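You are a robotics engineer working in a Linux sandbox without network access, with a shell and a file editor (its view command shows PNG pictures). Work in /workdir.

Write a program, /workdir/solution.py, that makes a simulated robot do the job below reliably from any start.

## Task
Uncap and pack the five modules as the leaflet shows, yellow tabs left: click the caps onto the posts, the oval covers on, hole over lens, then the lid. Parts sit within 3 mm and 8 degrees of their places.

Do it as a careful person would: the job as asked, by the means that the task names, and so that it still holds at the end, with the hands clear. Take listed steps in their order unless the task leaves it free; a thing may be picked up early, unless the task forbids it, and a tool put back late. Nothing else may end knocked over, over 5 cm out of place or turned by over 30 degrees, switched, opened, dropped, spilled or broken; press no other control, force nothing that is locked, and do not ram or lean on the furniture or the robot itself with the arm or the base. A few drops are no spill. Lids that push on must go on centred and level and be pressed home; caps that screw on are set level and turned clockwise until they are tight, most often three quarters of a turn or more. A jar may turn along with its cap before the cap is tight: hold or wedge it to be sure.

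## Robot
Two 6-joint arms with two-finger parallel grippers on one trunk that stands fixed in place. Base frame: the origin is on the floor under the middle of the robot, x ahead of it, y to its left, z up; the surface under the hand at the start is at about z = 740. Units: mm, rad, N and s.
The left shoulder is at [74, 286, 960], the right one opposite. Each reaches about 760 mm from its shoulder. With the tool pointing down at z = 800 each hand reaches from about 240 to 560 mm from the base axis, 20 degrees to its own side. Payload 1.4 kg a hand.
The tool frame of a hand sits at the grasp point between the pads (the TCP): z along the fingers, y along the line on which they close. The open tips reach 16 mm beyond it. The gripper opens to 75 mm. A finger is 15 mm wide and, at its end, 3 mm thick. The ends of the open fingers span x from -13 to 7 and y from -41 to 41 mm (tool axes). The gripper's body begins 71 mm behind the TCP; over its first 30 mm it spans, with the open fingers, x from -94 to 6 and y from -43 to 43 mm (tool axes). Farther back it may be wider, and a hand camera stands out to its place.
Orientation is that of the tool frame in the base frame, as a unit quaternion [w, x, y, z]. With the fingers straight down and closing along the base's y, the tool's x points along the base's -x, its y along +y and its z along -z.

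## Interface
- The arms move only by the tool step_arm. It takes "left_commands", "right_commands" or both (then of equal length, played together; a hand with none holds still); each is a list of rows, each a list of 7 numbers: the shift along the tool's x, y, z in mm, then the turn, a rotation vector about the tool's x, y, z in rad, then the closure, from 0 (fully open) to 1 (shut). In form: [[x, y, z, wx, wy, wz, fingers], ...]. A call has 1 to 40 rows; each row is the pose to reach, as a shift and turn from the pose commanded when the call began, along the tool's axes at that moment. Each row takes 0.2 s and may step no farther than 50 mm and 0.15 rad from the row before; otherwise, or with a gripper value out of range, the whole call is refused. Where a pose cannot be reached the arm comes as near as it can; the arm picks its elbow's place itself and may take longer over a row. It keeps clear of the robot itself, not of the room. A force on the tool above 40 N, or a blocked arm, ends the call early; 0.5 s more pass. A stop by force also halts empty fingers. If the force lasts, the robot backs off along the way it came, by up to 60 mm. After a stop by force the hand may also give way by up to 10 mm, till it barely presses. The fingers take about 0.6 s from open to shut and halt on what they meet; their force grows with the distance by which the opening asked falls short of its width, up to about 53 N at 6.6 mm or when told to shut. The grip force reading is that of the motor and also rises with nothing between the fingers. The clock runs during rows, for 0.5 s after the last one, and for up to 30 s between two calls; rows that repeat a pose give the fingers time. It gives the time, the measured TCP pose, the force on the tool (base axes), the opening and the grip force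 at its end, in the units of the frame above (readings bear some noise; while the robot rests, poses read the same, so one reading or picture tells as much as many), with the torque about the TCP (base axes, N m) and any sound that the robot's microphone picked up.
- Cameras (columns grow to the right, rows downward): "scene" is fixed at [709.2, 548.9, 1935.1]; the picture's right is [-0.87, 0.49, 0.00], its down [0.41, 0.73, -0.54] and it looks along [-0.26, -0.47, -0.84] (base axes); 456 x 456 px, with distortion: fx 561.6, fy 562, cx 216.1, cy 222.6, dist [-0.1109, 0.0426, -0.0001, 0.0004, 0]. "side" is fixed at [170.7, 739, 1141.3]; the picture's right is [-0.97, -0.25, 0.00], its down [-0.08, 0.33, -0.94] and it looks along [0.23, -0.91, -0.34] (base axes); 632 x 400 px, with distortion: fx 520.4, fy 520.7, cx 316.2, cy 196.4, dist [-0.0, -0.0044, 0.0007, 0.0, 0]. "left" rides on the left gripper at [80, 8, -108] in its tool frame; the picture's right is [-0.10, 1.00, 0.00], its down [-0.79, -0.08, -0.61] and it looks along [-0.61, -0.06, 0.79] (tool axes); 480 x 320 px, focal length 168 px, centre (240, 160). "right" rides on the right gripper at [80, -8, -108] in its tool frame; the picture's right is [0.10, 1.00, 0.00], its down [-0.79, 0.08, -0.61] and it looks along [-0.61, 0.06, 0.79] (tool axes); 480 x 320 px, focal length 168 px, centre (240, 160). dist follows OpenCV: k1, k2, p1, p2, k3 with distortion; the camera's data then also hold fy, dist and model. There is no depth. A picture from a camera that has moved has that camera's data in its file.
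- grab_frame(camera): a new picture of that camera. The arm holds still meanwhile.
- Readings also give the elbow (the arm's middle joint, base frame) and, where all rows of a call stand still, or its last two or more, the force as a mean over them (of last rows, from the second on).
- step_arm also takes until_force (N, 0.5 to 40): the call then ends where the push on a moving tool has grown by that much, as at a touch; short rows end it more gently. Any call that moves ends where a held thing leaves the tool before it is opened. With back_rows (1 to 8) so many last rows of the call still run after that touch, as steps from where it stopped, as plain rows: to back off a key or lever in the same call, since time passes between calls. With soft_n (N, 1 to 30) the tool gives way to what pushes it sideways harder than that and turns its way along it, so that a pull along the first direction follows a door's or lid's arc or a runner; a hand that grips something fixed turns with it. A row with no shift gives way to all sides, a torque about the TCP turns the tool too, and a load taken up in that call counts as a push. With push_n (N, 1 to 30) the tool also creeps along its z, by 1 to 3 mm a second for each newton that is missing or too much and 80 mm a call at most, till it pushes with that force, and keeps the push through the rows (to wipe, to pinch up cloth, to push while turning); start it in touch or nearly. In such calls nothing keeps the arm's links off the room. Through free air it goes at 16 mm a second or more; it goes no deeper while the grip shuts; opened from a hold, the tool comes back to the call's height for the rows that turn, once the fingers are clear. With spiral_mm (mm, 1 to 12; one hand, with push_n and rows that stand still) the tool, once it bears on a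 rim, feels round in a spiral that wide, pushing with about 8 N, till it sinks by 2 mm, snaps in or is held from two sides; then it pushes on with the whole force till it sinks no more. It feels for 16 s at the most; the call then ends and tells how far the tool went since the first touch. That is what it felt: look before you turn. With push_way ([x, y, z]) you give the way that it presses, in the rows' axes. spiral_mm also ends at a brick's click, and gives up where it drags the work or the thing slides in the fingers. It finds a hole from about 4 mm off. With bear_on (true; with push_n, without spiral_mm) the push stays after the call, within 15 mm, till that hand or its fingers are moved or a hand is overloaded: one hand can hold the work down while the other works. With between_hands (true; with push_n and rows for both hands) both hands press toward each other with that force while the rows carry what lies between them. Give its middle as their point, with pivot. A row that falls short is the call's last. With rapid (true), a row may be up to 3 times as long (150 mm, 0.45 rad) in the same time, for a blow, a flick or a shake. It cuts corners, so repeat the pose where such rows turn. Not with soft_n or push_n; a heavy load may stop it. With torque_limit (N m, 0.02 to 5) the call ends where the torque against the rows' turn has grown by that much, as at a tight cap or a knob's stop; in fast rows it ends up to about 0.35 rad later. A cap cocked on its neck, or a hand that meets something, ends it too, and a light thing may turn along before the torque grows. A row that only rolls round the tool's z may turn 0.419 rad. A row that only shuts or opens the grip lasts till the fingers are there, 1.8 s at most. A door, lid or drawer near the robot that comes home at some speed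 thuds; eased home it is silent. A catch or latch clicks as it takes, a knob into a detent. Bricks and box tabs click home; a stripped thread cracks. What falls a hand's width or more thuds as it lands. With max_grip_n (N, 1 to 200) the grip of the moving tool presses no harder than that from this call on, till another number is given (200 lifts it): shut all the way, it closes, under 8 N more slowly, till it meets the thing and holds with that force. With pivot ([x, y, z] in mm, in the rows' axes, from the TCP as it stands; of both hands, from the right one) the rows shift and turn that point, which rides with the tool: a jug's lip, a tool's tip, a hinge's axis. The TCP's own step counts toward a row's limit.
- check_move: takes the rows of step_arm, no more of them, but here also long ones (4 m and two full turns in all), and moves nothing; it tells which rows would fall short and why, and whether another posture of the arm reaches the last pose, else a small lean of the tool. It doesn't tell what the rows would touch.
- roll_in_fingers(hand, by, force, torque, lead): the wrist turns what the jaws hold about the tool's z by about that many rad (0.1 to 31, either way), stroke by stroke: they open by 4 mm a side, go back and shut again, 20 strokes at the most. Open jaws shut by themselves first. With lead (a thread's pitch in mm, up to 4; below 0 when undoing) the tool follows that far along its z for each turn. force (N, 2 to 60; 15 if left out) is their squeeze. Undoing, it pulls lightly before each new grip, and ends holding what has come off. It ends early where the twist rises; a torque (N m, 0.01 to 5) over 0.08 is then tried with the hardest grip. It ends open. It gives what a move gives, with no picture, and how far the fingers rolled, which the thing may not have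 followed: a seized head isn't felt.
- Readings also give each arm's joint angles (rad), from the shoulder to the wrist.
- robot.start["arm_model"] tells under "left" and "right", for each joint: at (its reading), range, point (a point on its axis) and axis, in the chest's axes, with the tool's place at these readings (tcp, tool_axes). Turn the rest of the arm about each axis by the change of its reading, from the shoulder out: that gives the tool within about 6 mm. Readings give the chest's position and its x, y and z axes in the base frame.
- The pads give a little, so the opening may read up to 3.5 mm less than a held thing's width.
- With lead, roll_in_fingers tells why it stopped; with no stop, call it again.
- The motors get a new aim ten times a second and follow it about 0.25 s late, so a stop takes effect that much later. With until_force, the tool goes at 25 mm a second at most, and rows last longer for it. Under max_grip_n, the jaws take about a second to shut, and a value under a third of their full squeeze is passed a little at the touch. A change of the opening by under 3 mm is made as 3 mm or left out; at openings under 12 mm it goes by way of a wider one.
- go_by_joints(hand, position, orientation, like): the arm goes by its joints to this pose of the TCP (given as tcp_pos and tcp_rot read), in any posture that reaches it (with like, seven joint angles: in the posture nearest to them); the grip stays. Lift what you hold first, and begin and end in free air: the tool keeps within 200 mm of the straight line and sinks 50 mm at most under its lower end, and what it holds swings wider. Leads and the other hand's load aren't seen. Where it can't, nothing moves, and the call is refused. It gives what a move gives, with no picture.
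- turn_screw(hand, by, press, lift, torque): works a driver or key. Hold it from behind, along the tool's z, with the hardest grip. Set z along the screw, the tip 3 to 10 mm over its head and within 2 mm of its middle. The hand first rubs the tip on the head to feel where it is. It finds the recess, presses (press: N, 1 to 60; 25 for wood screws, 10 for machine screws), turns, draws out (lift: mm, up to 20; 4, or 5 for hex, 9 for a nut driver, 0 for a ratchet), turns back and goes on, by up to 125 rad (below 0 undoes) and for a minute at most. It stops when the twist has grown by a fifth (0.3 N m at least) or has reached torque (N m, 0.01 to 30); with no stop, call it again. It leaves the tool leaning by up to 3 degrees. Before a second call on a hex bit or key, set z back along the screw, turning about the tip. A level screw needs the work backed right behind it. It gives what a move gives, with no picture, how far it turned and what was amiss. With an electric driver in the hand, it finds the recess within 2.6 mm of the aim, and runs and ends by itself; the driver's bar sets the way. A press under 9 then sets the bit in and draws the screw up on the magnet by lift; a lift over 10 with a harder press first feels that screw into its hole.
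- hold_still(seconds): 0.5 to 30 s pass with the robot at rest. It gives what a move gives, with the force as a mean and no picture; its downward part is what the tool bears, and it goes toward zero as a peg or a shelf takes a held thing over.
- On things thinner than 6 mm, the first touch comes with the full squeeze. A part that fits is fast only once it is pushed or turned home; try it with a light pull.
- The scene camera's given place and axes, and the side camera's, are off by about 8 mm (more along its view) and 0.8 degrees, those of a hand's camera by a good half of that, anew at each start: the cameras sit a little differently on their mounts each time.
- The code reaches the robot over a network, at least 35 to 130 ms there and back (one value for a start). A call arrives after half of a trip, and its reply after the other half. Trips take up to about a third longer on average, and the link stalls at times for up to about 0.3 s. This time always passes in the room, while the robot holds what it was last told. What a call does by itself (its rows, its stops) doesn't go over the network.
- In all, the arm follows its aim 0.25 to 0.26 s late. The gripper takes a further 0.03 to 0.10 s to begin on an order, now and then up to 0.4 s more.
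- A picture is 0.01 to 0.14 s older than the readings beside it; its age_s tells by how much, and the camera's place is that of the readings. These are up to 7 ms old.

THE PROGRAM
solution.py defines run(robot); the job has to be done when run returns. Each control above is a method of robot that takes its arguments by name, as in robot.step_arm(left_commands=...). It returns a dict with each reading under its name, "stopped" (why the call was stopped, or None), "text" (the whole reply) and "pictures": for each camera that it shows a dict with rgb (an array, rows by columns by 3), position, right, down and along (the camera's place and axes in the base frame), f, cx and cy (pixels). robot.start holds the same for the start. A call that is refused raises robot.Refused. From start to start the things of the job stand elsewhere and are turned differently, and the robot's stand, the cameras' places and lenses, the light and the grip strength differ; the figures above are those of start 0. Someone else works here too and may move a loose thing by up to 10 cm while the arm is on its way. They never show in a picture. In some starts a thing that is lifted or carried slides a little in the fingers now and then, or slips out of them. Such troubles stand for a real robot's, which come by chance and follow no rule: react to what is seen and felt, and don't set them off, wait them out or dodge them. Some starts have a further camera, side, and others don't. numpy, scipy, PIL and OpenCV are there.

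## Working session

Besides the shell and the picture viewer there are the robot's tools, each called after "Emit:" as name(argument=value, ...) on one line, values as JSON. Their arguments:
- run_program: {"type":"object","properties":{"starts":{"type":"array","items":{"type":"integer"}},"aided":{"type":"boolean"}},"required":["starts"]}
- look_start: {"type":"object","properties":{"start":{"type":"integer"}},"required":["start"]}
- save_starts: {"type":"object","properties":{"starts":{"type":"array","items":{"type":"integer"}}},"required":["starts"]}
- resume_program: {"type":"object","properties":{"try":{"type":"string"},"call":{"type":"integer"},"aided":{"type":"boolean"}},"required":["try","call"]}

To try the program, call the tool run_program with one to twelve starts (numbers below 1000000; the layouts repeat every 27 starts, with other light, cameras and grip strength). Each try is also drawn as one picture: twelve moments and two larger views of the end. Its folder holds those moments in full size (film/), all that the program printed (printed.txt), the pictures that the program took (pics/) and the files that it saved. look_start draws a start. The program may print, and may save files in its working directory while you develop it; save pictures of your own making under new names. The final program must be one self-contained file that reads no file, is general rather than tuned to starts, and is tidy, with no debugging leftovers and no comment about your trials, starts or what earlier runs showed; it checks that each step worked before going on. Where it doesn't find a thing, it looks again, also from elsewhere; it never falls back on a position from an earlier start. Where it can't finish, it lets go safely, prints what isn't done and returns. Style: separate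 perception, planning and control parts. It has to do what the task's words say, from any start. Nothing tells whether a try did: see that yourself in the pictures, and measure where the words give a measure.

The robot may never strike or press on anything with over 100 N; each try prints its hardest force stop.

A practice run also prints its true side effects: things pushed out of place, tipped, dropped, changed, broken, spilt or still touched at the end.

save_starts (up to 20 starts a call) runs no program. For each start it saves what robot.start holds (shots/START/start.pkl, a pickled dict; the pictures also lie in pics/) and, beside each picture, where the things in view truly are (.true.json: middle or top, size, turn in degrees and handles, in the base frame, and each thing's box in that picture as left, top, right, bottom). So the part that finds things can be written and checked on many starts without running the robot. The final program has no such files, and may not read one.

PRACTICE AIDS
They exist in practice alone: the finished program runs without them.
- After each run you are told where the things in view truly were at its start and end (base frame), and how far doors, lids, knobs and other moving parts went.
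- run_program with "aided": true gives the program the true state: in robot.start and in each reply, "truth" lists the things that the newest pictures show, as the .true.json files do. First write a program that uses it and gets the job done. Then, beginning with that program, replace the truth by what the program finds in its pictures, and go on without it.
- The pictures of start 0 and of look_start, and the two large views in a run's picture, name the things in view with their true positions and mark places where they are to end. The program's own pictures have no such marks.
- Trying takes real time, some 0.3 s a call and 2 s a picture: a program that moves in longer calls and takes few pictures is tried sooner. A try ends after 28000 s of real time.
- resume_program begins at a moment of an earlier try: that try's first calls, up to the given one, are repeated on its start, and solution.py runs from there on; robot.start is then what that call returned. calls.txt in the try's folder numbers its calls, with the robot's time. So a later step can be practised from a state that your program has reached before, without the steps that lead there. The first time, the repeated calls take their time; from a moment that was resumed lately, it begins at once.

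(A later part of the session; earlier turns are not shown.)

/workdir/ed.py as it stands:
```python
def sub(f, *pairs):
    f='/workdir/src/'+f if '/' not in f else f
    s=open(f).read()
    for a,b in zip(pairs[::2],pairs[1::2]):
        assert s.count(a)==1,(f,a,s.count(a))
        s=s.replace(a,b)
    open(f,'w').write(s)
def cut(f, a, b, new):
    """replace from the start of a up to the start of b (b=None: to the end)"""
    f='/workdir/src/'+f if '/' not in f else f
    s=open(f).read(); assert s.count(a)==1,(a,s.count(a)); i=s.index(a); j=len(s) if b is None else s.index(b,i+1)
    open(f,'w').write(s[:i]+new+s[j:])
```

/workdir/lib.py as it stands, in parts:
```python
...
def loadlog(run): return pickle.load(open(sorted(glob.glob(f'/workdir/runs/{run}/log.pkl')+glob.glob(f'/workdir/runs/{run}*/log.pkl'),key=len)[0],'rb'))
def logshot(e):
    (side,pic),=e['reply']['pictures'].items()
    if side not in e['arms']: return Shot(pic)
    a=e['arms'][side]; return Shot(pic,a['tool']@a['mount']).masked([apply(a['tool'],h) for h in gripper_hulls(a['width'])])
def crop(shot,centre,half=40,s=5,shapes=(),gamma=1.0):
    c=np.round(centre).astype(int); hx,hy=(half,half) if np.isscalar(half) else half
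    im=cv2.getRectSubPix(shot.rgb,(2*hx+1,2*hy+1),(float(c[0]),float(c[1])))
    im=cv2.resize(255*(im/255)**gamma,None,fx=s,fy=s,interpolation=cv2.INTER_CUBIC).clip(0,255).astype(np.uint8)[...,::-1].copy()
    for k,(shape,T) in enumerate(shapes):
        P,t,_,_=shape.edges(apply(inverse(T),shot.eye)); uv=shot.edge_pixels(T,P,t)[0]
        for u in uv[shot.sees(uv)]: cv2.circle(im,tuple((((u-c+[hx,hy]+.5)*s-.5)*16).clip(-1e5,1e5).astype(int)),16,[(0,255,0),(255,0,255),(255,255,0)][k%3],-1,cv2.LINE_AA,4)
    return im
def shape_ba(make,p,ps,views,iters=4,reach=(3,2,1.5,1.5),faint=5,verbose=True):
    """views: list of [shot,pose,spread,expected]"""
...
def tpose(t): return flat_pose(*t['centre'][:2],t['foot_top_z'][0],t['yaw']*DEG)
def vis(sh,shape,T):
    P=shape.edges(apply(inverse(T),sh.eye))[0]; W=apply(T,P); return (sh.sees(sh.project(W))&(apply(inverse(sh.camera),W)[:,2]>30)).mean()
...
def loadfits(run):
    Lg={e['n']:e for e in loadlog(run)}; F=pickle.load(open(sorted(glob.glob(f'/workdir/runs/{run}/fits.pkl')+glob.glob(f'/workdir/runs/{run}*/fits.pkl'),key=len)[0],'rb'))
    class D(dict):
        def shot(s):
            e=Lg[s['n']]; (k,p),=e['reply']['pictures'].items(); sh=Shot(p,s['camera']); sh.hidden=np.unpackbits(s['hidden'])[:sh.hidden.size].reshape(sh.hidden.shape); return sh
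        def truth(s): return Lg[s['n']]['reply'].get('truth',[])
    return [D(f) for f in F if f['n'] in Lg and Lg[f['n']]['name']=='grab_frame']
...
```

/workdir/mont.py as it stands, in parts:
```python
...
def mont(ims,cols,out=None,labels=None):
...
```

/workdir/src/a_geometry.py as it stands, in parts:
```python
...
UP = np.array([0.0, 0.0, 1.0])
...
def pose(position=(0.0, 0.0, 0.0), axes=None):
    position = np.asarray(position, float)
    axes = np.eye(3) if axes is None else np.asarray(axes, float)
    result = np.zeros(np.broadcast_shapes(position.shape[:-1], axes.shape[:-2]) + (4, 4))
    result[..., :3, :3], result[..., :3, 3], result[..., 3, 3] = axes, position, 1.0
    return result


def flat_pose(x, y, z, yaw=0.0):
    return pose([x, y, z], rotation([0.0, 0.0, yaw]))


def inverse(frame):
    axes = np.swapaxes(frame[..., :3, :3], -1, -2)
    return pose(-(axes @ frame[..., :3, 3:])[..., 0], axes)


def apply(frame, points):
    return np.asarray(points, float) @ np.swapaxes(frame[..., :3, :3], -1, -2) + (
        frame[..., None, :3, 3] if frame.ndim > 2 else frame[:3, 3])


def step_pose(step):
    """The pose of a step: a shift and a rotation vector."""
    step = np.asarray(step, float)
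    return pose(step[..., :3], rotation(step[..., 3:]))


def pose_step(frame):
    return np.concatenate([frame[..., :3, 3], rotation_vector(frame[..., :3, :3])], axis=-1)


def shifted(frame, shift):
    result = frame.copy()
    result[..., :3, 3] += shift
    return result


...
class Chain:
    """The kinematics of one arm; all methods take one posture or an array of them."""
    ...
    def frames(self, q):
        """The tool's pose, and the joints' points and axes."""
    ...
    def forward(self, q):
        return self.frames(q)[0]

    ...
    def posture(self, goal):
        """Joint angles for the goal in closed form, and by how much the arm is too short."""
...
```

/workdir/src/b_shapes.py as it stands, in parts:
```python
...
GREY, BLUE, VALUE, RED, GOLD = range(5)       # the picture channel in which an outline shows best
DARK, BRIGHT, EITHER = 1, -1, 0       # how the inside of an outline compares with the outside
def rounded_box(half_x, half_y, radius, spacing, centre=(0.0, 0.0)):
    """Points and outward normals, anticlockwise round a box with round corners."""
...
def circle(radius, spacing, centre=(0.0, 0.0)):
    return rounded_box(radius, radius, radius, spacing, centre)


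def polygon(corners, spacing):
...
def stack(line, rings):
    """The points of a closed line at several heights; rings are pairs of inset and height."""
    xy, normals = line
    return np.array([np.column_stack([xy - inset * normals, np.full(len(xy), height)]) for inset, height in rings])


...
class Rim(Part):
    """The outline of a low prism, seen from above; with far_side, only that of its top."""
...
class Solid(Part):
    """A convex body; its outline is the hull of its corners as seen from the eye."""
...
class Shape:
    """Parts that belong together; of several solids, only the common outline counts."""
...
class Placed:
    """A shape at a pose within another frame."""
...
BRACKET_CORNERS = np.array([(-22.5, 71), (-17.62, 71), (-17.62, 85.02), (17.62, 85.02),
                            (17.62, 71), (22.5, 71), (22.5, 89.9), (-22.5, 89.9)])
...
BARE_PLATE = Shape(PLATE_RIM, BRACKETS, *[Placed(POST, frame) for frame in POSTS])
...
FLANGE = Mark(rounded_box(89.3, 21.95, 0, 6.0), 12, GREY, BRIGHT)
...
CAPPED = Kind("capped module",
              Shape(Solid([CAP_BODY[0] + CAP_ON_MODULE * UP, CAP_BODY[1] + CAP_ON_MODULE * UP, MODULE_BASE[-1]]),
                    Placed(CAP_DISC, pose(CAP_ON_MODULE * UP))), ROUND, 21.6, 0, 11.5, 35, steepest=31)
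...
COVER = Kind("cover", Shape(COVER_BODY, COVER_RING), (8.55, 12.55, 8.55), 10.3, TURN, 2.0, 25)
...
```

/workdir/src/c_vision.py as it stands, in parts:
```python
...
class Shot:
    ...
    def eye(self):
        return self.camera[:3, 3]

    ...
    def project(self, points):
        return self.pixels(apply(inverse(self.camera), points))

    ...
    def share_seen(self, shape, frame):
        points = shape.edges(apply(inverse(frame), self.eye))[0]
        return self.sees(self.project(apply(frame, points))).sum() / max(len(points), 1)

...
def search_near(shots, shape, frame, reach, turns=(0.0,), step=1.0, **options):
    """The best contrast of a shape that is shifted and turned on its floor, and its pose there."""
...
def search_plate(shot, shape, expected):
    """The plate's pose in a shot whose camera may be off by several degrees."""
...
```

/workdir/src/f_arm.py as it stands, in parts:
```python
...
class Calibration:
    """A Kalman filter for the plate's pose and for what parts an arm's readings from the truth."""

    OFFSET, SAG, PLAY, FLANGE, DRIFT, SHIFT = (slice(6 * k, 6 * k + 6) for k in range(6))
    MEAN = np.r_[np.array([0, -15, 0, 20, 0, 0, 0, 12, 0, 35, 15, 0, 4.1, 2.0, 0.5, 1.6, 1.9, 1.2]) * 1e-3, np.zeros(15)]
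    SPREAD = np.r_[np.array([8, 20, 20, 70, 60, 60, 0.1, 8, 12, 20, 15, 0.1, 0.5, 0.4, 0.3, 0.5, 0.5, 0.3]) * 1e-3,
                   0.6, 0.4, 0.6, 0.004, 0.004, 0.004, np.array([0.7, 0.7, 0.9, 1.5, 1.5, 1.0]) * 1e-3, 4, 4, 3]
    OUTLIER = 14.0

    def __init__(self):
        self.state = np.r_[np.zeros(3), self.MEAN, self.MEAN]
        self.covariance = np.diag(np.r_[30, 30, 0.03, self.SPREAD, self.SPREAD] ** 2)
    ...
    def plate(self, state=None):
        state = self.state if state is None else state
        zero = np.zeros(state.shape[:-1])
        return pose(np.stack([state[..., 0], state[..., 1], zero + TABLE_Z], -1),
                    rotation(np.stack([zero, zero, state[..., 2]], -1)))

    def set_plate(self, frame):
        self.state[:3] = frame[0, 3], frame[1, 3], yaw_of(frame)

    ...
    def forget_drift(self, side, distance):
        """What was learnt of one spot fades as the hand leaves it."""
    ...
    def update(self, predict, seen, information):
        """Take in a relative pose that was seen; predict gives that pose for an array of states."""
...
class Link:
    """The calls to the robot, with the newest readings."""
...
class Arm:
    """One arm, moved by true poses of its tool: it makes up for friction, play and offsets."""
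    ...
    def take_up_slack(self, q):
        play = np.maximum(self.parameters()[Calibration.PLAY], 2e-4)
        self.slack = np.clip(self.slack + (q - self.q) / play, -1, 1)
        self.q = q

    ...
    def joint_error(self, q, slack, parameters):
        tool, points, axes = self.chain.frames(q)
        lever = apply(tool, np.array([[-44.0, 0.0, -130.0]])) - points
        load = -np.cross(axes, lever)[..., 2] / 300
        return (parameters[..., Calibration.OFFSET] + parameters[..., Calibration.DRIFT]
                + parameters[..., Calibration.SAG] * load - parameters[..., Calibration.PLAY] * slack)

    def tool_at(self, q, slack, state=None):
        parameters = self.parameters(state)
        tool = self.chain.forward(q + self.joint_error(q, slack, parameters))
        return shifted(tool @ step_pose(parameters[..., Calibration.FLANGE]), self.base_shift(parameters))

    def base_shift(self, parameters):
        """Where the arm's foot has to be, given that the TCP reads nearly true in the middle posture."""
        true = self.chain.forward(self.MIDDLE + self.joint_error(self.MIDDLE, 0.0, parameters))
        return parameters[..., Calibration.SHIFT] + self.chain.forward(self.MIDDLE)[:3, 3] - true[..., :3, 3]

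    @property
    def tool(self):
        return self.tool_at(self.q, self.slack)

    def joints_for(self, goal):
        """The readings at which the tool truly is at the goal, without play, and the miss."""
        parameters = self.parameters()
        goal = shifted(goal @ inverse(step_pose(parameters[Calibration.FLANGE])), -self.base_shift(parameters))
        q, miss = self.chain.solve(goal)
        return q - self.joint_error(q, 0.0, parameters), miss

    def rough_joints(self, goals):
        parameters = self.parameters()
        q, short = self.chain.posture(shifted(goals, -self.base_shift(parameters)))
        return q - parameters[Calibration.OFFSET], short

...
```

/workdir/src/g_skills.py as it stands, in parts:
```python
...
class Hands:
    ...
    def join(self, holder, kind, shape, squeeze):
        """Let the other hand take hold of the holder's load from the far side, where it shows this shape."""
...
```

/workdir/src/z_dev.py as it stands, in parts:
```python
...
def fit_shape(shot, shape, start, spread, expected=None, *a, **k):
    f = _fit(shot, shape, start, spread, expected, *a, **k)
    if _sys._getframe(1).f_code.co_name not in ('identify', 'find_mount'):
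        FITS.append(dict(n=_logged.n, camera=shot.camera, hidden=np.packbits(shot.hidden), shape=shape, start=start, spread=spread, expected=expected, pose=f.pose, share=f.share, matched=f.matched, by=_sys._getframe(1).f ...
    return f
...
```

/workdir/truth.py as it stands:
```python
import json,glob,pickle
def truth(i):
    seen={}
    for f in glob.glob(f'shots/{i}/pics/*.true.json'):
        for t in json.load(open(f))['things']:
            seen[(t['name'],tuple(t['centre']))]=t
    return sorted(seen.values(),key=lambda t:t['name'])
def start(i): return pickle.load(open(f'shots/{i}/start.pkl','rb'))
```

Emit:
run_program(starts=[24,3,12], aided=true)

```text
start 24: the program ran to its end; ended at 292 s after 144 calls; force stops 0; side effects: none; picture: runs/023_start24/film.png
truly, at the start (base frame, mm): blister strip middle [310.0, -299.0, 746.0], turned -86.0 degrees; sample module middle [412.0, 304.0, 758.0], turned -71.0 degrees; sample module middle [379.0, 205.0, 758.0], turned -166.0 degrees; sample module middle [338.0, 271.0, 758.0], turned 4.0 degrees; sample module middle [295.0, 338.0, 758.0], turned -126.0 degrees; sample module middle [261.0, 236.0, 758.0], turned 54.0 degrees; round transport cap middle [412.0, 304.0, 765.0], turned -71.0 degrees; oval face cover middle [406.0, -262.0, 753.0], turned 169.0 degrees; round transport cap middle [379.0, 205.0, 765.0], turned -166.0 degrees; oval face cover middle [461.0, -327.0, 753.0], turned 99.0 degrees; round transport cap middle [338.0, 271.0, 765.0], turned 4.0 degrees; oval face cover middle [616.0, -304.0, 745.0], turned 54.0 degrees; round transport cap middle [295.0, 338.0, 765.0], turned -126.0 degrees; oval face cover middle [477.0, -455.0, 745.0], turned 40.0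 degrees; round transport cap middle [261.0, 236.0, 765.0], turned 54.0 degrees; oval face cover middle [475.0, -400.0, 753.0], turned 17.0 degrees
truly, at the end (base frame, mm): blister strip middle [310.0, -299.0, 746.0], turned -86.0 degrees; sample module middle [412.0, 304.0, 758.0], turned -71.0 degrees; sample module middle [379.0, 205.0, 758.0], turned -166.0 degrees; sample module middle [338.0, 271.0, 758.0], turned 4.0 degrees; sample module middle [295.0, 338.0, 758.0], turned -126.0 degrees; sample module middle [261.0, 236.0, 758.0], turned 54.0 degrees; round transport cap middle [412.0, 304.0, 765.0], turned -71.0 degrees; oval face cover middle [406.0, -262.0, 753.0], turned 169.0 degrees; round transport cap middle [379.0, 205.0, 765.0], turned -166.0 degrees; oval face cover middle [461.0, -327.0, 753.0], turned 99.0 degrees; round transport cap middle [338.0, 271.0, 765.0], turned 4.0 degrees; oval face cover middle [616.0, -304.0, 745.0], turned 54.0 degrees; round transport cap middle [295.0, 338.0, 765.0], turned -126.0 degrees; oval face cover middle [477.0, -455.0, 745.0], turned 40.0 degrees; round transport cap middle [261.0, 236.0, 765.0], turned 54.0 degrees; oval face cover middle [475.0, -400.0, 753.0], turned 17.0 degrees

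start 3: the program ran to its end; ended at 0 s after 0 calls; force stops 0; side effects: none; picture: runs/023_start3/film.png
truly, at the start (base frame, mm): blister strip middle [239.0, -15.0, 746.0], turned 120.0 degrees; sample module middle [375.0, 360.0, 758.0], turned -58.0 degrees; sample module middle [365.0, 255.0, 758.0], turned -153.0 degrees; sample module middle [310.0, 311.0, 758.0], turned 17.0 degrees; sample module middle [253.0, 366.0, 758.0], turned -113.0 degrees; sample module middle [243.0, 260.0, 758.0], turned 67.0 degrees; round transport cap middle [375.0, 360.0, 765.0], turned -58.0 degrees; oval face cover middle [410.0, -260.0, 753.0], turned -169.0 degrees; round transport cap middle [365.0, 255.0, 765.0], turned -153.0 degrees; oval face cover middle [402.0, -346.0, 753.0], turned 55.0 degrees; round transport cap middle [310.0, 311.0, 765.0], turned 17.0 degrees; oval face cover middle [471.0, -319.0, 753.0], turned 167.0 degrees; round transport cap middle [253.0, 366.0, 765.0], turned -113.0 degrees; oval face cover middle [305.0, -333.0, 745.0], turned 123.0 degrees; round transport cap middle [243.0, 260.0, 765.0], turned 67.0 degrees; oval face cover middle [460.0, -477.0, 745.0], turned 21.0 degrees
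truly, at the end (base frame, mm): blister strip middle [239.0, -15.0, 746.0], turned 120.0 degrees; sample module middle [375.0, 360.0, 758.0], turned -58.0 degrees; sample module middle [365.0, 255.0, 758.0], turned -153.0 degrees; sample module middle [310.0, 311.0, 758.0], turned 17.0 degrees; sample module middle [253.0, 366.0, 758.0], turned -113.0 degrees; sample module middle [243.0, 260.0, 758.0], turned 67.0 degrees; round transport cap middle [375.0, 360.0, 765.0], turned -58.0 degrees; oval face cover middle [410.0, -260.0, 753.0], turned -169.0 degrees; round transport cap middle [365.0, 255.0, 765.0], turned -153.0 degrees; oval face cover middle [402.0, -346.0, 753.0], turned 55.0 degrees; round transport cap middle [310.0, 311.0, 765.0], turned 17.0 degrees; oval face cover middle [471.0, -319.0, 753.0], turned 167.0 degrees; round transport cap middle [253.0, 366.0, 765.0], turned -113.0 degrees; oval face cover middle [305.0, -333.0, 745.0], turned 123.0 degrees; round transport cap middle [243.0, 260.0, 765.0], turned 67.0 degrees; oval face cover middle [460.0, -477.0, 745.0], turned 21.0 degrees

start 12: the program ran to its end; ended at 305 s after 149 calls; force stops 0; side effects: none; picture: runs/023_start12/film.png
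truly, at the start (base frame, mm): blister strip middle [307.0, -263.0, 746.0], turned 77.0 degrees; sample module middle [432.0, 474.0, 758.0], turned -41.0 degrees; sample module middle [454.0, 372.0, 758.0], turned -136.0 degrees; sample module middle [385.0, 408.0, 758.0], turned 34.0 degrees; sample module middle [314.0, 443.0, 758.0], turned -96.0 degrees; sample module middle [337.0, 338.0, 758.0], turned 84.0 degrees; round transport cap middle [432.0, 474.0, 765.0], turned -41.0 degrees; oval face cover middle [479.0, -121.0, 753.0], turned -133.0 degrees; round transport cap middle [454.0, 372.0, 765.0], turned -136.0 degrees; oval face cover middle [453.0, -255.0, 753.0], turned 12.0 degrees; round transport cap middle [385.0, 408.0, 765.0], turned 34.0 degrees; oval face cover middle [514.0, -223.0, 753.0], turned -89.0 degrees; round transport cap middle [314.0, 443.0, 765.0], turned -96.0 degrees; oval face cover middle [414.0, -371.0, 745.0], turned 79.0 degrees; round transport cap middle [337.0, 338.0, 765.0], turned 84.0 degrees; oval face cover middle [505.0, -385.0, 745.0], turned 165.0 degrees
truly, at the end (base frame, mm): blister strip middle [307.0, -263.0, 746.0], turned 77.0 degrees; sample module middle [432.0, 474.0, 758.0], turned -41.0 degrees; sample module middle [454.0, 372.0, 758.0], turned -136.0 degrees; sample module middle [385.0, 408.0, 758.0], turned 34.0 degrees; sample module middle [314.0, 443.0, 758.0], turned -96.0 degrees; sample module middle [337.0, 338.0, 758.0], turned 84.0 degrees; round transport cap middle [432.0, 474.0, 765.0], turned -41.0 degrees; oval face cover middle [479.0, -121.0, 753.0], turned -133.0 degrees; round transport cap middle [454.0, 372.0, 765.0], turned -136.0 degrees; oval face cover middle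 [453.0, -255.0, 753.0], turned 12.0 degrees; round transport cap middle [385.0, 408.0, 765.0], turned 34.0 degrees; oval face cover middle [514.0, -223.0, 753.0], turned -89.0 degrees; round transport cap middle [314.0, 443.0, 765.0], turned -96.0 degrees; oval face cover middle [414.0, -371.0, 745.0], turned 79.0 degrees; round transport cap middle [337.0, 338.0, 765.0], turned 84.0 degrees; oval face cover middle [505.0, -385.0, 745.0], turned 165.0 degrees
```

```bash
cd /workdir && cat runs/023_start24/dev.txt | cut -c1-220 | tail -54; tail -3 runs/023_start3/dev.txt runs/023_start12/dev.txt
```

```text
  cal left 229 0.98 d 4.0
  cal left 208 0.93 d 1.3
left [40. 32. 84. 56. 92. 12.] 207 0.96 [-0.29 -0.1  -0.03]
left [39. 44. 59. 75. 88. 30.] 237 0.96 [-0.68  0.28  0.42]
left [ 55.  45.  67.  79. 122.   6.] 190 0.97 [-0.02 -0.65  1.88]
left [ 39.  36.  85.  51.  97. -43.] 220 0.97 [-0.08  0.73  0.1 ]
left [ 47.  12. 113.  34.  91. -69.] 241 0.99 [ 0.45  2.17 -0.78]
left [  30.   18.  117.    9.   40. -110.] 210 0.96 [2.01 1.45 0.36]
left [  12.   20.  138.  -10.   18. -106.] 157 0.68 [1.28 1.99 0.37]
left [  22.   28.  146.  -51.   19. -111.] 182 0.85 [ 3.4  -0.1   0.45]
left [ 54.  -3. 151. -31.  97. -82.] 215 0.94 [0.97 1.74 1.81]
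left [ 52.  24. 150. -57. 110. -73.] 206 0.87 [-0.22  0.1   2.07]
left [ 47.  12. 148. -43. 112. -37.] 223 0.86 [-1.07  0.39  1.48]
left [ 40.  -5. 148. -21.  89. -19.] 170 0.84 [-1.4   0.46  0.32]
left [ 32.  -4. 138.  -1.  62.  -6.] 173 0.84 [-0.32 -0.21 -0.19]
left [ 20.  19. 121.   0.  45.   5.] 188 0.86 [-0.56  0.22  0.11]
left [ 17.  36. 104.  11.  33.  25.] 203 0.90 [-0.75 -0.62  0.25]
left [ 27.  31. 117. -15.  33.  34.] 158 0.87 [-0.81  0.39  0.65]
left [ 15.  39. 117. -22.  20.  33.] 176 0.78 [-1.96 -0.11 -0.1 ]
left [ 26.  19. 135. -28.  57.  26.] 166 0.77 [-1.13  0.55  0.84]
left [ 31.  21. 133. -31.  62.  27.] 164 0.77 [-0.63  0.31  1.08]
left [ 26.  22. 131. -28.  66.  45.] 150 0.80 [-0.56  0.07  1.47]
left [ 41.   5. 146. -28.  91.  82.] 208 0.90 [ 0.78 -1.04  0.89]
left [ 25.  14. 133. -24.  63.  83.] 197 0.96 [-0.4  -1.13  1.19]
left [35. 39. 80. 55. 89. 81.] 221 0.95 [-0.44 -1.13 -0.06]
left [43. 28. 86. 59. 82. 96.] 224 0.95 [ 1.11 -0.93  0.17]
left [ 48.  50.  57.  78.  93. -85.] 233 0.99 [1.29 2.46 0.45]
left [ 23.  29.  96.  45.  36. -90.] 150 0.82 [-0.27  1.87 -0.71]
right [ 11.   9. 126.   5.  48.  42.] 202 0.97 [-1.1   0.54  0.3 ]
right [  1.   2. 141.   6.  34.  59.] 190 0.95 [-0.16  0.44  0.23]
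right [ 23.   1. 127.  20.  77.  87.] 209 0.99 [-0.96 -0.61 -0.12]
right [ 15.  12. 124.  29.  44. 103.] 268 1.00 [-0.4   0.96 -0.22]
right [ -4.  34. 121.  60.  21.  75.] 203 0.95 [-1.11  1.6  -0.05]
right [10. 44. 94. 36. 15. 34.] 205 0.97 [-0.66  0.35  0.22]
right [ 15.  21. 139. -21.  18.   7.] 174 0.71 [-0.7  -1.62  0.49]
right [ 23.   3. 144. -24.  57. -48.] 172 0.72 [-0.05 -1.02  0.57]
right [ 20.  -6. 159. -40.  44. -61.] 141 0.73 [ 0.23 -0.66  1.1 ]
right [ 28.  -6. 150. -20.  58. -70.] 194 0.82 [1.11 0.51 0.94]
right [   5.   18.  143.  -23.   18. -106.] 142 0.58 [ 0.94 -0.71  0.87]
right [  31.   10.  160.  -44.   48. -111.] 195 0.86 [1.02 1.52 0.84]
right [ 17.  29. 149. -66.  26. -86.] 150 0.63 [0.86 1.11 1.34]
right [ 20.  21. 162. -77.  64. -62.] 126 0.65 [1.84 1.46 0.95]
right [ 48.  -6. 141. -12. 101.  21.] 166 0.85 [ 0.08  0.49 -0.57]
right [ 40.   4. 142. -22.  87.  23.] 184 0.83 [ 0.06 -0.35  0.56]
right [ 33.  -3. 136.  17.  93.  27.] 207 0.87 [-0.5   0.56 -1.  ]
right [ 38.   9. 111.  26.  88. -28.] 231 0.95 [-0.25  0.04 -0.59]
right [ 57.   7. 116.  41. 110. -56.] 201 1.00 [0.64 0.74 0.28]
right [ 50.  31.  87.  56.  87. -44.] 228 1.00 [-0.4  -0.65  0.07]
right [ 23.  27.  85.  60.  70. -55.] 236 0.91 [ 0.93 -2.52 -0.01]
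right [31. 45. 69. 67. 95.  2.] 198 0.99 [-0.9  -0.55  0.65]
right [ 35.   3. 143. -25.  89.  94.] 216 0.98 [-0.07  0.02  0.85]
right [ 26.  17. 146. -50.  74.  85.] 173 0.96 [-0.81 -0.49  1.74]
right [ 12.  17. 166. -69.  54.  92.] 156 0.84 [-0.43 -1.66  1.75]
right [  2.  25. 141. -39.  31.  65.] 187 0.87 [-0.56  0.3   1.47]tail: option used in invalid context -- 3
```

```bash
cd /workdir && tail -n 4 runs/023_start3/dev.txt; cat > k7.py <<'EOF'
from lib import *
from scipy.optimize import least_squares
import sys
def gather(run, st):
    Lg=loadlog(run); F={}
    for f in loadfits(run): F[f['n']]=f
    S=start(st); data={'left':[], 'right':[]}; ch={s:Chain(S,s) for s in data}
    prev={s:None for s in data}; slack={s:np.zeros(6) for s in data}; play=Calibration.MEAN[Calibration.PLAY]
    for e in Lg:
        for s in data:
            q=e['arms'][s]['q']
            if prev[s] is not None: slack[s]=np.clip(slack[s]+(q-prev[s])/play,-1,1)
            prev[s]=q
        if e['name']=='grab_frame' and e['n'] in F:
            s=e['args']['camera']; f=F[e['n']]; sh=f.shot()
            g=fit_shape(sh,BARE_PLATE,f['pose'],[30,30,30,.2,.2,.2],reaches=(2,1.5))
            if g.share<.75: continue
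            lag=e['arms'][s]['aim']-e['arms'][s]['q']
            data[s].append(dict(q=prev[s],slack=slack[s].copy(),lag=lag,seen=inverse(sh.camera)@g.pose,info=g.information,mount=e['arms'][s]['mount'],plate=e['plate']))
    return ch,data
if __name__=='__main__':
    pickle.dump([gather('023_start%d'%i,i) for i in (24,12)],open('k7.pkl','wb'))
EOF
python - <<'EOF'
import sys; sys.path.insert(0,'/workdir')
import os; os.chdir('/workdir')
from k7 import *
out=[gather('023_start%d'%i,i)[1] for i in (24,12)]
pickle.dump(out,open('k7.pkl','wb')); print([[len(v) for v in d.values()] for d in out])
EOF
cat > k8.py <<'EOF'
from lib import *
from scipy.optimize import least_squares
D=pickle.load(open('k7.pkl','rb'))
def fit(ch,d,feats,verbose=False):
    q=np.array([x['q'] for x in d]); sl=np.array([x['slack'] for x in d]); seen=np.array([x['seen'] for x in d]); mount=d[0]['mount']; plate=d[-1]['plate']
    W=np.array([np.linalg.cholesky(np.linalg.inv(np.linalg.inv(x['info']+np.diag([1e-4]*3+[1.]*3))+np.diag([.15]*3+[1e-3]*3)**2)).T for x in d])
    tool,pts,ax=ch.frames(q); g=-UP
    def tq(p,j): return np.einsum('ni,ni->n',np.cross(ax[:,j],p-pts[:,j]),np.tile(g,(len(q),1)))/300
    P=lambda l: apply(tool,np.array([l],float))[:,0]
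    cols=[];names=[];sd=[]
    def add(n,j,v,s): c=np.zeros((len(q),6)); c[:,j]=v; cols.append(c); names.append('%s%d'%(n,j+1)); sd.append(s)
    for j in range(6): add('off',j,1,.1); add('play',j,-sl[:,j],.005)
    if 'old' in feats:
        for j in (1,2,3,4): add('sag',j,tq(P([-44,0,-130]),j),.05)
    if 'link' in feats: add('link',1,tq(pts[:,2],1),.03); add('link',2,tq(pts[:,3],2),.03); add('link',3,tq(pts[:,4],3),.05)
    if 'six' in feats: add('six',5,tq(P([56,0,-130]),5),.05)
    if 'sign' in feats:
        for j in (1,2,3,4): add('sign',j,np.tanh(tq(P([-44,0,-130]),j)*(30 if j>3 else 10)),.005)
    if 'lag' in feats:
        lag=np.array([x['lag'] for x in d])
        for j in range(6): add('lag',j,lag[:,j],.3)
    if 'gain' in feats:
        for j in range(6): add('gain',j,q[:,j]-q[:,j].mean(),.01)
    if 'ecc' in feats:
        for j in range(6): add('sin',j,np.sin(q[:,j]),.01); add('cos',j,np.cos(q[:,j]),.01)
    C=np.array(cols); n=len(cols); ex=[2]*3+[.02]*3+[10]*3+[.02 if 'base' in feats else 1e-5]*2+[.02]
    ex+= [2.]*18 if 'len' in feats else []
    sd=np.r_[sd,ex]
    def cam(p):
        c=ch
        if 'len' in feats:
            import copy; c=copy.copy(ch); c.points=ch.points+p[n+12:].reshape(6,3)
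        return step_pose(p[n+6:n+12])@c.forward(q+np.tensordot(p[:n],C,1))@step_pose(p[n:n+6])
    def res(p):
        e=pose_step(inverse(seen)@inverse(cam(p)@mount)@plate)
        return np.r_[(W@e[...,None]).ravel(),p/sd]
    r=least_squares(res,np.zeros(len(sd)),x_scale=sd,loss='soft_l1',f_scale=2)
    T=cam(r.x); err=(plate@inverse(seen)@inverse(mount)-T)[:,:3,3]
    print(feats,'cost %.0f'%r.cost,'rms',np.sqrt((err**2).mean(0)))
    if verbose: print('   ',' '.join('%s %.1f'%(a,1e3*b) for a,b in zip(names,r.x) if not a.startswith('off')), r.x[n:n+3], r.x[n+3:n+6]*1e3, r.x[n+9:n+12]*1e3)
for st,data in zip((24,12),D):
    for s,d in data.items():
        ch=Chain(start(st),s); print(st,s,len(d))
        for f in (['old'],['old','link'],['old','six'],['old','sign'],['old','lag'],['old','gain'],['old','ecc'],['old','base'],['old','len']): fit(ch,d,f,f==['old'])
EOF
python k8.py
```

```text
    self.state[:3] = frame[0, 3], frame[1, 3], yaw_of(frame)
                     ~~~~~^^^^^^
TypeError: 'NoneType' object is not subscriptable

[[33, 28], [33, 33]]
24 left 33
['old'] cost 261 rms [0.78 0.43 0.61]
    play1 3.1 play2 1.4 play3 0.4 play4 1.4 play5 1.5 play6 1.9 sag2 5.9 sag3 5.3 sag4 17.2 sag5 30.0 [-0.12  0.13  0.34] [-2.81  1.45  1.32] [ 0.   -0.   -9.16]
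['old', 'link'] cost 234 rms [0.73 0.42 0.55]
['old', 'six'] cost 260 rms [0.77 0.43 0.62]
['old', 'sign'] cost 233 rms [0.81 0.44 0.57]
['old', 'lag'] cost 221 rms [0.68 0.43 0.59]
['old', 'gain'] cost 228 rms [0.78 0.41 0.52]
['old', 'ecc'] cost 210 rms [0.82 0.39 0.51]
['old', 'base'] cost 222 rms [0.67 0.41 0.54]
['old', 'len'] cost 234 rms [0.67 0.44 0.52]
24 right 28
['old'] cost 271 rms [0.84 0.72 0.69]
    play1 3.0 play2 1.8 play3 0.2 play4 1.4 play5 1.9 play6 1.0 sag2 8.3 sag3 1.2 sag4 28.9 sag5 36.5 [0.38 0.28 1.37] [-1.06 -1.91 -2.62] [ 0.   -0.   19.96]
['old', 'link'] cost 261 rms [0.85 0.65 0.68]
['old', 'six'] cost 271 rms [0.85 0.71 0.68]
['old', 'sign'] cost 262 rms [0.82 0.76 0.69]
['old', 'lag'] cost 224 rms [0.77 0.63 0.65]
['old', 'gain'] cost 255 rms [0.78 0.74 0.71]
['old', 'ecc'] cost 240 rms [0.76 0.71 0.64]
['old', 'base'] cost 200 rms [0.66 0.45 0.52]
['old', 'len'] cost 249 rms [0.67 0.7  0.79]
12 left 33
['old'] cost 364 rms [0.69 0.93 0.58]
    play1 2.8 play2 0.7 play3 0.6 play4 1.0 play5 1.4 play6 1.6 sag2 15.9 sag3 -0.7 sag4 34.9 sag5 12.8 [-0.11 -0.32  0.89] [-3.29 -2.76  0.72] [ 0.   -0.    2.58]
['old', 'link'] cost 349 rms [0.72 0.93 0.53]
['old', 'six'] cost 364 rms [0.69 0.93 0.58]
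['old', 'sign'] cost 322 rms [0.78 0.84 0.54]
['old', 'lag'] cost 341 rms [0.67 0.87 0.59]
['old', 'gain'] cost 337 rms [0.8  0.81 0.52]
['old', 'ecc'] cost 309 rms [0.82 0.81 0.5 ]
['old', 'base'] cost 153 rms [0.38 0.36 0.36]
['old', 'len'] cost 332 rms [0.6  0.89 0.56]
12 right 33
['old'] cost 413 rms [1.12 0.68 0.73]
    play1 2.7 play2 1.4 play3 0.5 play4 1.0 play5 2.0 play6 2.4 sag2 11.7 sag3 -1.6 sag4 28.5 sag5 45.5 [-0.01  0.18  1.2 ] [-0.05  0.31 -1.17] [-0.   -0.    9.54]
['old', 'link'] cost 407 rms [1.11 0.67 0.7 ]
['old', 'six'] cost 406 rms [1.11 0.65 0.72]
['old', 'sign'] cost 410 rms [1.13 0.68 0.72]
['old', 'lag'] cost 367 rms [1.12 0.61 0.77]
['old', 'gain'] cost 378 rms [1.06 0.57 0.66]
['old', 'ecc'] cost 372 rms [1.05 0.51 0.63]
['old', 'base'] cost 161 rms [0.45 0.39 0.44]
['old', 'len'] cost 394 rms [1.01 0.65 0.68]
```

```bash
cd /workdir && sed -i "s/for f in (\['old'\],.*/for f in (['old','base'],['old','base','link'],['old','base','six'],['old','base','sign'],['old','base','lag'],['old','base','gain'],['old','base','ecc'],['old','base','len']): fit(ch,d,f,len(f)==2 or 'lag' in f)/" k8.py && python k8.py; python -c "
from lib import *
for r in ('023_start24','023_start12'):
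  Lg=loadlog(r)
  for e in Lg[::30]:
    if 'chest axes' in e['reply']: print(e['reply']['chest position'],e['reply']['chest axes'])
"
```

```text
24 left 33
['old', 'base'] cost 222 rms [0.67 0.41 0.54]
    play1 3.0 play2 1.4 play3 0.4 play4 1.3 play5 1.4 play6 1.5 sag2 5.3 sag3 5.0 sag4 16.2 sag5 37.5 [-0.07  0.26  0.2 ] [-2.11  0.96  0.71] [  1.37  -7.03 -13.17]
['old', 'base', 'link'] cost 195 rms [0.62 0.42 0.48]
['old', 'base', 'six'] cost 218 rms [0.64 0.41 0.54]
['old', 'base', 'sign'] cost 189 rms [0.66 0.44 0.48]
['old', 'base', 'lag'] cost 185 rms [0.57 0.42 0.53]
    play1 1.5 play2 0.3 play3 0.2 play4 1.2 play5 -1.6 play6 0.3 sag2 6.1 sag3 4.4 sag4 17.6 sag5 30.6 lag1 -326.6 lag2 -54.6 lag3 -13.7 lag4 -6.9 lag5 -239.6 lag6 -100.7 [-0.13  0.25  0.24] [-2.11  0.84  0.75] [  0.83  -7.47 -13.73]
['old', 'base', 'gain'] cost 192 rms [0.65 0.38 0.48]
['old', 'base', 'ecc'] cost 170 rms [0.63 0.4  0.45]
['old', 'base', 'len'] cost 198 rms [0.59 0.43 0.52]
24 right 28
['old', 'base'] cost 200 rms [0.66 0.45 0.52]
    play1 3.0 play2 1.8 play3 0.1 play4 1.3 play5 2.0 play6 1.3 sag2 3.4 sag3 5.0 sag4 28.6 sag5 65.5 [0.2  0.28 1.27] [-0.09 -1.49 -2.62] [  9.68 -15.11  26.6 ]
['old', 'base', 'link'] cost 199 rms [0.67 0.46 0.52]
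['old', 'base', 'six'] cost 200 rms [0.66 0.45 0.52]
['old', 'base', 'sign'] cost 185 rms [0.62 0.46 0.52]
['old', 'base', 'lag'] cost 161 rms [0.64 0.41 0.47]
    play1 2.0 play2 0.3 play3 -0.2 play4 1.7 play5 1.0 play6 2.5 sag2 6.4 sag3 3.1 sag4 27.4 sag5 63.5 lag1 -189.1 lag2 -81.3 lag3 -12.5 lag4 33.9 lag5 -61.3 lag6 119.4 [0.22 0.29 0.99] [ 0.44 -1.49 -2.66] [  9.48 -14.57  26.54]
['old', 'base', 'gain'] cost 176 rms [0.65 0.45 0.43]
['old', 'base', 'ecc'] cost 163 rms [0.61 0.45 0.41]
['old', 'base', 'len'] cost 188 rms [0.58 0.49 0.53]
12 left 33
['old', 'base'] cost 153 rms [0.38 0.36 0.36]
    play1 2.7 play2 0.7 play3 0.6 play4 1.3 play5 1.6 play6 1.4 sag2 10.1 sag3 1.6 sag4 27.8 sag5 39.3 [0.08 0.14 0.2 ] [-1.47 -3.41 -1.43] [  3.35 -21.99 -11.5 ]
['old', 'base', 'link'] cost 136 rms [0.39 0.35 0.32]
['old', 'base', 'six'] cost 151 rms [0.39 0.34 0.37]
['old', 'base', 'sign'] cost 113 rms [0.37 0.34 0.31]
['old', 'base', 'lag'] cost 145 rms [0.38 0.35 0.38]
    play1 2.5 play2 -0.5 play3 -0.2 play4 0.7 play5 1.2 play6 1.4 sag2 10.8 sag3 2.1 sag4 28.8 sag5 41.3 lag1 -43.7 lag2 -67.9 lag3 -49.0 lag4 -16.4 lag5 -35.6 lag6 -5.6 [0.04 0.15 0.19] [-1.77 -3.25 -1.45] [  2.78 -22.18 -11.74]
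['old', 'base', 'gain'] cost 140 rms [0.4  0.34 0.33]
['old', 'base', 'ecc'] cost 108 rms [0.34 0.32 0.32]
['old', 'base', 'len'] cost 147 rms [0.39 0.36 0.36]
12 right 33
['old', 'base'] cost 161 rms [0.45 0.39 0.44]
    play1 2.7 play2 1.6 play3 0.6 play4 1.2 play5 1.9 play6 1.6 sag2 7.0 sag3 0.9 sag4 20.6 sag5 50.1 [0.17 0.02 0.7 ] [ 0.49 -1.62 -0.33] [ -3.36 -16.65  17.08]
['old', 'base', 'link'] cost 156 rms [0.46 0.37 0.41]
['old', 'base', 'six'] cost 157 rms [0.45 0.39 0.42]
['old', 'base', 'sign'] cost 149 rms [0.45 0.4  0.4 ]
['old', 'base', 'lag'] cost 119 rms [0.42 0.34 0.45]
    play1 1.6 play2 0.7 play3 0.2 play4 0.6 play5 0.0 play6 0.7 sag2 7.3 sag3 1.7 sag4 20.5 sag5 32.6 lag1 -194.3 lag2 -37.6 lag3 -21.7 lag4 -21.8 lag5 -124.8 lag6 -73.7 [0.09 0.04 0.35] [ 0.57 -1.63 -0.4 ] [ -2.94 -17.11  17.42]
['old', 'base', 'gain'] cost 149 rms [0.48 0.37 0.43]
['old', 'base', 'ecc'] cost 143 rms [0.45 0.35 0.41]
['old', 'base', 'len'] cost 157 rms [0.44 0.39 0.45]
[-0.1, -0.2, 959.8] [[1.0, 0.0, 0.0], [0.0, 1.0, 0.0], [0.0, 0.0, 1.0]]
[-0.1, -0.2, 959.8] [[1.0, 0.0, 0.0], [0.0, 1.0, 0.0], [0.0, 0.0, 1.0]]
[-0.1, -0.2, 959.8] [[1.0, 0.0, 0.0], [0.0, 1.0, 0.0], [0.0, 0.0, 1.0]]
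[-0.2, -0.1, 960.0] [[1.0, 0.0, 0.0], [0.0, 1.0, 0.0], [0.0, 0.0, 1.0]]
[-0.2, -0.1, 960.0] [[1.0, 0.0, 0.0], [0.0, 1.0, 0.0], [0.0, 0.0, 1.0]]
[-0.2, -0.1, 960.0] [[1.0, 0.0, 0.0], [0.0, 1.0, 0.0], [0.0, 0.0, 1.0]]
[-0.2, -0.1, 960.0] [[1.0, 0.0, 0.0], [0.0, 1.0, 0.0], [0.0, 0.0, 1.0]]
```

```bash
cd /workdir && python - <<'EOF'
from ed import *
cut('f_arm.py','    OFFSET, SAG, PLAY, FLANGE, DRIFT, SHIFT =','    OUTLIER','''    OFFSET, SAG, PLAY, FLANGE, DRIFT, BASE = (slice(6 * k, 6 * k + 6) for k in range(6))
    MEAN = 1e-3 * np.array([[0, 0, 0, 0, 0, 0], [0, 7, 3, 25, 45, 0], [3.2, 1.6, 0.4, 1.4, 1.7, 1.4],
                            [0, 0, 500, 0, -2, -1], [0, 0, 0, 0, 0, 0], [0, 0, 0, 0, 0, 0]]).ravel()
    SPREAD = 1e-3 * np.array([[12, 20, 20, 70, 60, 60], [0.1, 4, 3, 8, 14, 0.1], [0.6, 0.5, 0.3, 0.3, 0.4, 0.3],
                              [500, 400, 600, 3, 3, 3], [0.8, 0.8, 1.0, 1.7, 1.7, 1.2], [4e3, 4e3, 3e3, 10, 14, 0.1]]).ravel()
''')
cut('f_arm.py','    def tool_at(','    @property\n    def tool(','''    def tool_at(self, q, slack, state=None):
        parameters = self.parameters(state)
        tool = self.chain.forward(q + self.joint_error(q, slack, parameters))
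        return self.footing(parameters) @ tool @ step_pose(parameters[..., Calibration.FLANGE])

    def footing(self, parameters):
        """How the arm's foot has to stand, given that the TCP reads nearly true in the middle posture."""
        true = self.chain.forward(self.MIDDLE + self.joint_error(self.MIDDLE, 0.0, parameters))
        return pose(self.chain.forward(self.MIDDLE)[:3, 3]) @ step_pose(parameters[..., Calibration.BASE]) @ pose(-true[..., :3, 3])

''')
sub('f_arm.py','goal = shifted(goal @ inverse(step_pose(parameters[Calibration.FLANGE])), -self.base_shift(parameters))','goal = inverse(self.footing(parameters)) @ goal @ inverse(step_pose(parameters[Calibration.FLANGE]))',
'self.chain.posture(shifted(goals, -self.base_shift(parameters)))','self.chain.posture(inverse(self.footing(parameters)) @ goals)')
EOF
cat > k9.py <<'EOF'
# cache: plate fits + thing pixel observations of the survey runs
from lib import *
out={}
for st in (1,2,7,10,22):
    Lg=loadlog('018_start%d'%st); rec=[]; T=[t for t in truth(st) if t['name'][:4] in('samp','oval') and t['tilt']<5]
    for e in Lg:
        r=dict(q={s:e['arms'][s]['q'] for s in ('left','right')})
        if e['name']=='grab_frame' and e['args']['camera'] in('left','right'):
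            s=e['args']['camera']; sh=logshot(e); r.update(side=s,mount=e['arms'][s]['mount'],things=[])
            P=Lg[-1]['plate']
            if sh.share_seen(BARE_PLATE,P)>.5 and np.linalg.norm(sh.eye-P[:3,3])<480:
                g=search_plate(sh,BARE_PLATE,P)
                if g.share>.7: r.update(seen=inverse(sh.camera)@g.pose,info=g.information,dist=np.linalg.norm(sh.eye-apply(P,[-40,0,0])))
            if sum('side' in x for x in rec)>=16:
              for t in e['reply'].get('truth',[]):
                if t['name'][:4] not in('samp','oval') or t['tilt']>5: continue
                k=CAPPED if t['name'][0]=='s' else COVER; F=tpose(t)
                if np.linalg.norm(sh.eye-F[:3,3])<330 and vis(sh,k.shape,F)>.95:
                    f=fit_shape(sh,k.shape,search_near([sh],k.shape,F,10)[1],[5,5,3,1e-3,1e-3,.1],reaches=(2,1.5))
                    if f.share>.85: r['things'].append((apply(F,[0,0,6]),apply(inverse(sh.camera)@f.pose,[0,0,6])))
        rec.append(r)
    out[st]=dict(rec=rec,plate=Lg[-1]['plate'])
pickle.dump(out,open('k9.pkl','wb'))
EOF
python k9.py
cat > k10.py <<'EOF'
from lib import *
from scipy.optimize import least_squares
D=pickle.load(open('k9.pkl','rb'))
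class R: pass
def trial(label,maxd,mean={},spread={}):
    M0,S0=Calibration.MEAN.copy(),Calibration.SPREAD.copy()
    for k,v in mean.items(): Calibration.MEAN[k]=v
    for k,v in spread.items(): Calibration.SPREAD[k]=v
    res=[];tilts=[];ds=[]
    for st,d in D.items():
        r=R(); r.start=start(st); link=Link(r); cal=Calibration(); arms={s:Arm(link,s,cal) for s in('left','right')}; cal.set_plate(d['plate']); obs=[]
        for x in d['rec']:
            for s,a in arms.items():
                b=a.tool; a.take_up_slack(x['q'][s]); cal.forget_drift(s,np.linalg.norm((a.tool-b)[:3]@[100,0,0,1]))
            if 'side' in x:
                a=arms[x['side']]; a.mount=x['mount']
                if 'seen' in x and x['dist']<maxd:
                    ds.append(cal.update(lambda S:inverse(a.tool_at(a.q,a.slack,S)@a.mount)@cal.plate(S),x['seen'],x['info']))
                obs+=[(a,a.q.copy(),a.slack.copy(),t) for t in x['things']]
        for s in arms: cal.forget_drift(s,1e4)
        C=np.array([a.tool_at(q,sl)@a.mount for a,q,sl,t in obs]); W=np.array([t[0] for *_,t in obs]); L=np.array([t[1] for *_,t in obs])
        ray=(C[:,:3,:3]@L[...,None])[...,0]; ray/=np.linalg.norm(ray,axis=1,keepdims=True)
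        def f(p):
            v=apply(flat_pose(400+p[0],p[1],0,p[2])@pose([-400,0,0]),W)-C[:,:3,3]; return (v-ray*(v*ray).sum(1,keepdims=True)).ravel()
        o=least_squares(f,[0,0,0],loss='soft_l1'); e=np.linalg.norm(o.fun.reshape(-1,3),axis=1); res.append(np.sqrt((e**2).mean()))
        tilts.append(np.r_[arms['left'].parameters()[33:35],arms['right'].parameters()[33:35],o.x[:2]/1e3]*1e3)
    print(label,np.array(res),'mean %.2f'%np.mean(res),'d %.1f max %.1f'%(np.mean(ds),np.max(ds)))
    Calibration.MEAN[:],Calibration.SPREAD[:]=M0,S0
    return np.array(tilts).round()
trial('no tilt 300',300,{7:.012,9:.035,10:.015},{33:1e-5,34:1e-5})
trial('no tilt 480',480,{},{33:1e-5,34:1e-5})
print(trial('tilt 300',300)); print(trial('tilt 480',480))
print(trial('tilt 480 mean',480,{34:-.014},{34:.008}))
EOF
python k10.py
```

```text
no tilt 300 [2.16 1.84 3.57 3.18 2.59] mean 2.67 d 3.2 max 10.7
no tilt 480 [1.15 1.82 1.45 2.76 1.19] mean 1.67 d 3.9 max 12.5
tilt 300 [1.54 2.29 2.86 2.05 1.89] mean 2.13 d 2.5 max 5.7
[[  6.  -8.  -6. -18.   1.  -0.]
 [  6. -16.   4. -16.   1.   3.]
 [  3. -38.  -0.  -3.  -1.   1.]
 [ 11. -12.  12. -21.   1.   3.]
 [ 12. -14.   4. -20.  -0.   2.]]
tilt 480 [0.94 3.48 2.77 2.87 2.13] mean 2.44 d 3.0 max 13.1
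[[ -4. -24.  -7. -17.   0.   1.]
 [-11. -32.   2.  -9.   0.   2.]
 [ 10. -28.   6. -16.  -1.   2.]
 [  9.  -6.   7. -14.  -0.   1.]
 [ -5. -31.  -1. -14.  -1.   1.]]
tilt 480 mean [0.94 3.45 2.77 2.93 2.08] mean 2.43 d 2.9 max 13.2
[[ -4. -24.  -7. -17.   0.   1.]
 [-10. -30.   3. -10.   0.   3.]
 [ 10. -27.   6. -16.  -1.   2.]
 [  7.  -9.   7. -15.  -0.   1.]
 [ -4. -30.  -1. -14.  -1.   1.]]
```

```bash
cd /workdir && cat > p3.py <<'EOF'
from lib import *
names='xmin xmax halfy bx ox oy ix iy leg btop bbot r0 z0 z1 in2 z2 in3 z3 pitch rimz'.split()
p0=[-108.89,26.39,118.62,-75,22.5,89.9,17.62,85.02,71,15,10,12.62,10,19.1,1.88,25.6,4.1,27.85,45,10]
def make(p):
    xmin,xmax,hy,bx,ox,oy,ix,iy,leg,bt,bb,r0,z0,z1,i2,z2,i3,z3,pitch,rz=p
    C=np.array([(-ox,leg),(-ix,leg),(-ix,iy),(ix,iy),(ix,leg),(ox,leg),(ox,oy),(-ox,oy)])
    xy0,n=polygon(BRACKET_CORNERS,5.0); 
    def poly(C):
        P=[]
        for a,b,a0,b0 in zip(C,np.roll(C,-1,0),BRACKET_CORNERS,np.roll(BRACKET_CORNERS,-1,0)):
            c=max(1,int(round(np.linalg.norm(b0-a0)/5))); P+=[a+(b-a)*(k+.5)/c for k in range(c)]
        return np.array(P)
    br=[Rim((s*poly(C)+[bx,0],s*n),bb,bt,GREY,DARK) for s in(-1,1)]
    xy,nn=rounded_box(67.64,118.62,0,12.0); rim=Rim((xy*[(xmax-xmin)/2/67.64,hy/118.62]+[(xmax+xmin)/2,0],nn),0,rz,GREY,BRIGHT,far_side=True)
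    c=circle(12.62,1.6); post=Solid(stack((c[0]*r0/12.62,c[1]),[(i3,z3),(i2,z2),(0,z1),(0,z0)]),30,BLUE)
    return Shape(rim,*br,*[Placed(post,pose([0,pitch*k,0])) for k in range(-2,3)])
if __name__=='__main__':
    V=[]
    for run in('023_start24','023_start12'):
        F={f['n']:f for f in loadfits(run)}
        for f in F.values():
            if f['share']>.7: V.append([f.shot(),f['pose'],[30,30,30,.2,.2,.2],f['pose']])
    print(len(V)); ps=np.full(20,3.); ps[18]=1e-3; ps[19]=1e-3
    p=shape_ba(make,p0,ps,V,5,(2,2,1.5)); print(dict(zip(names,p.round(2).tolist()))); pickle.dump(p,open('p3.pkl','wb'))
    low=sorted(V,key=lambda v:v[0].eye[2])[:40:7]
    mont([crop(v[0],v[0].project(apply(v[1],[-40,0,10])),(130,90),3,[(make(p),v[1])],.8) for v in low],2,'v/a.png')
EOF
time python p3.py
```

```text
132
0 [-108.91   26.49  118.85  -75.01   22.49   89.99   17.7    85.22   71.11   15.05   10.04   12.57   10.07   19.26    1.79   25.49    4.74   28.38   45.     10.  ] mad 0.17 share 0.90
4 [-108.92   26.53  118.93  -75.02   22.49   90.03   17.74   85.31   71.14   15.05   10.04   12.56   10.1    19.29    1.69   25.24    5.13   28.7    45.     10.  ] mad 0.16 share 0.91
  sd [0.04 0.04 0.03 0.02 0.01 0.02 0.02 0.02 0.03 0.05 0.05 0.01 0.04 0.09 0.03 0.06 0.08 0.06 0.   0.  ]
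{'xmin': -108.92, 'xmax': 26.53, 'halfy': 118.93, 'bx': -75.02, 'ox': 22.49, 'oy': 90.03, 'ix': 17.74, 'iy': 85.31, 'leg': 71.14, 'btop': 15.05, 'bbot': 10.04, 'r0': 12.56, 'z0': 10.1, 'z1': 19.29, 'in2': 1.69, 'z2': 25.24, 'in3': 5.13, 'z3': 28.7, 'pitch': 45.0, 'rimz': 10.0}
real	0m40.594s
user	0m38.584s
sys	0m1.418s
```

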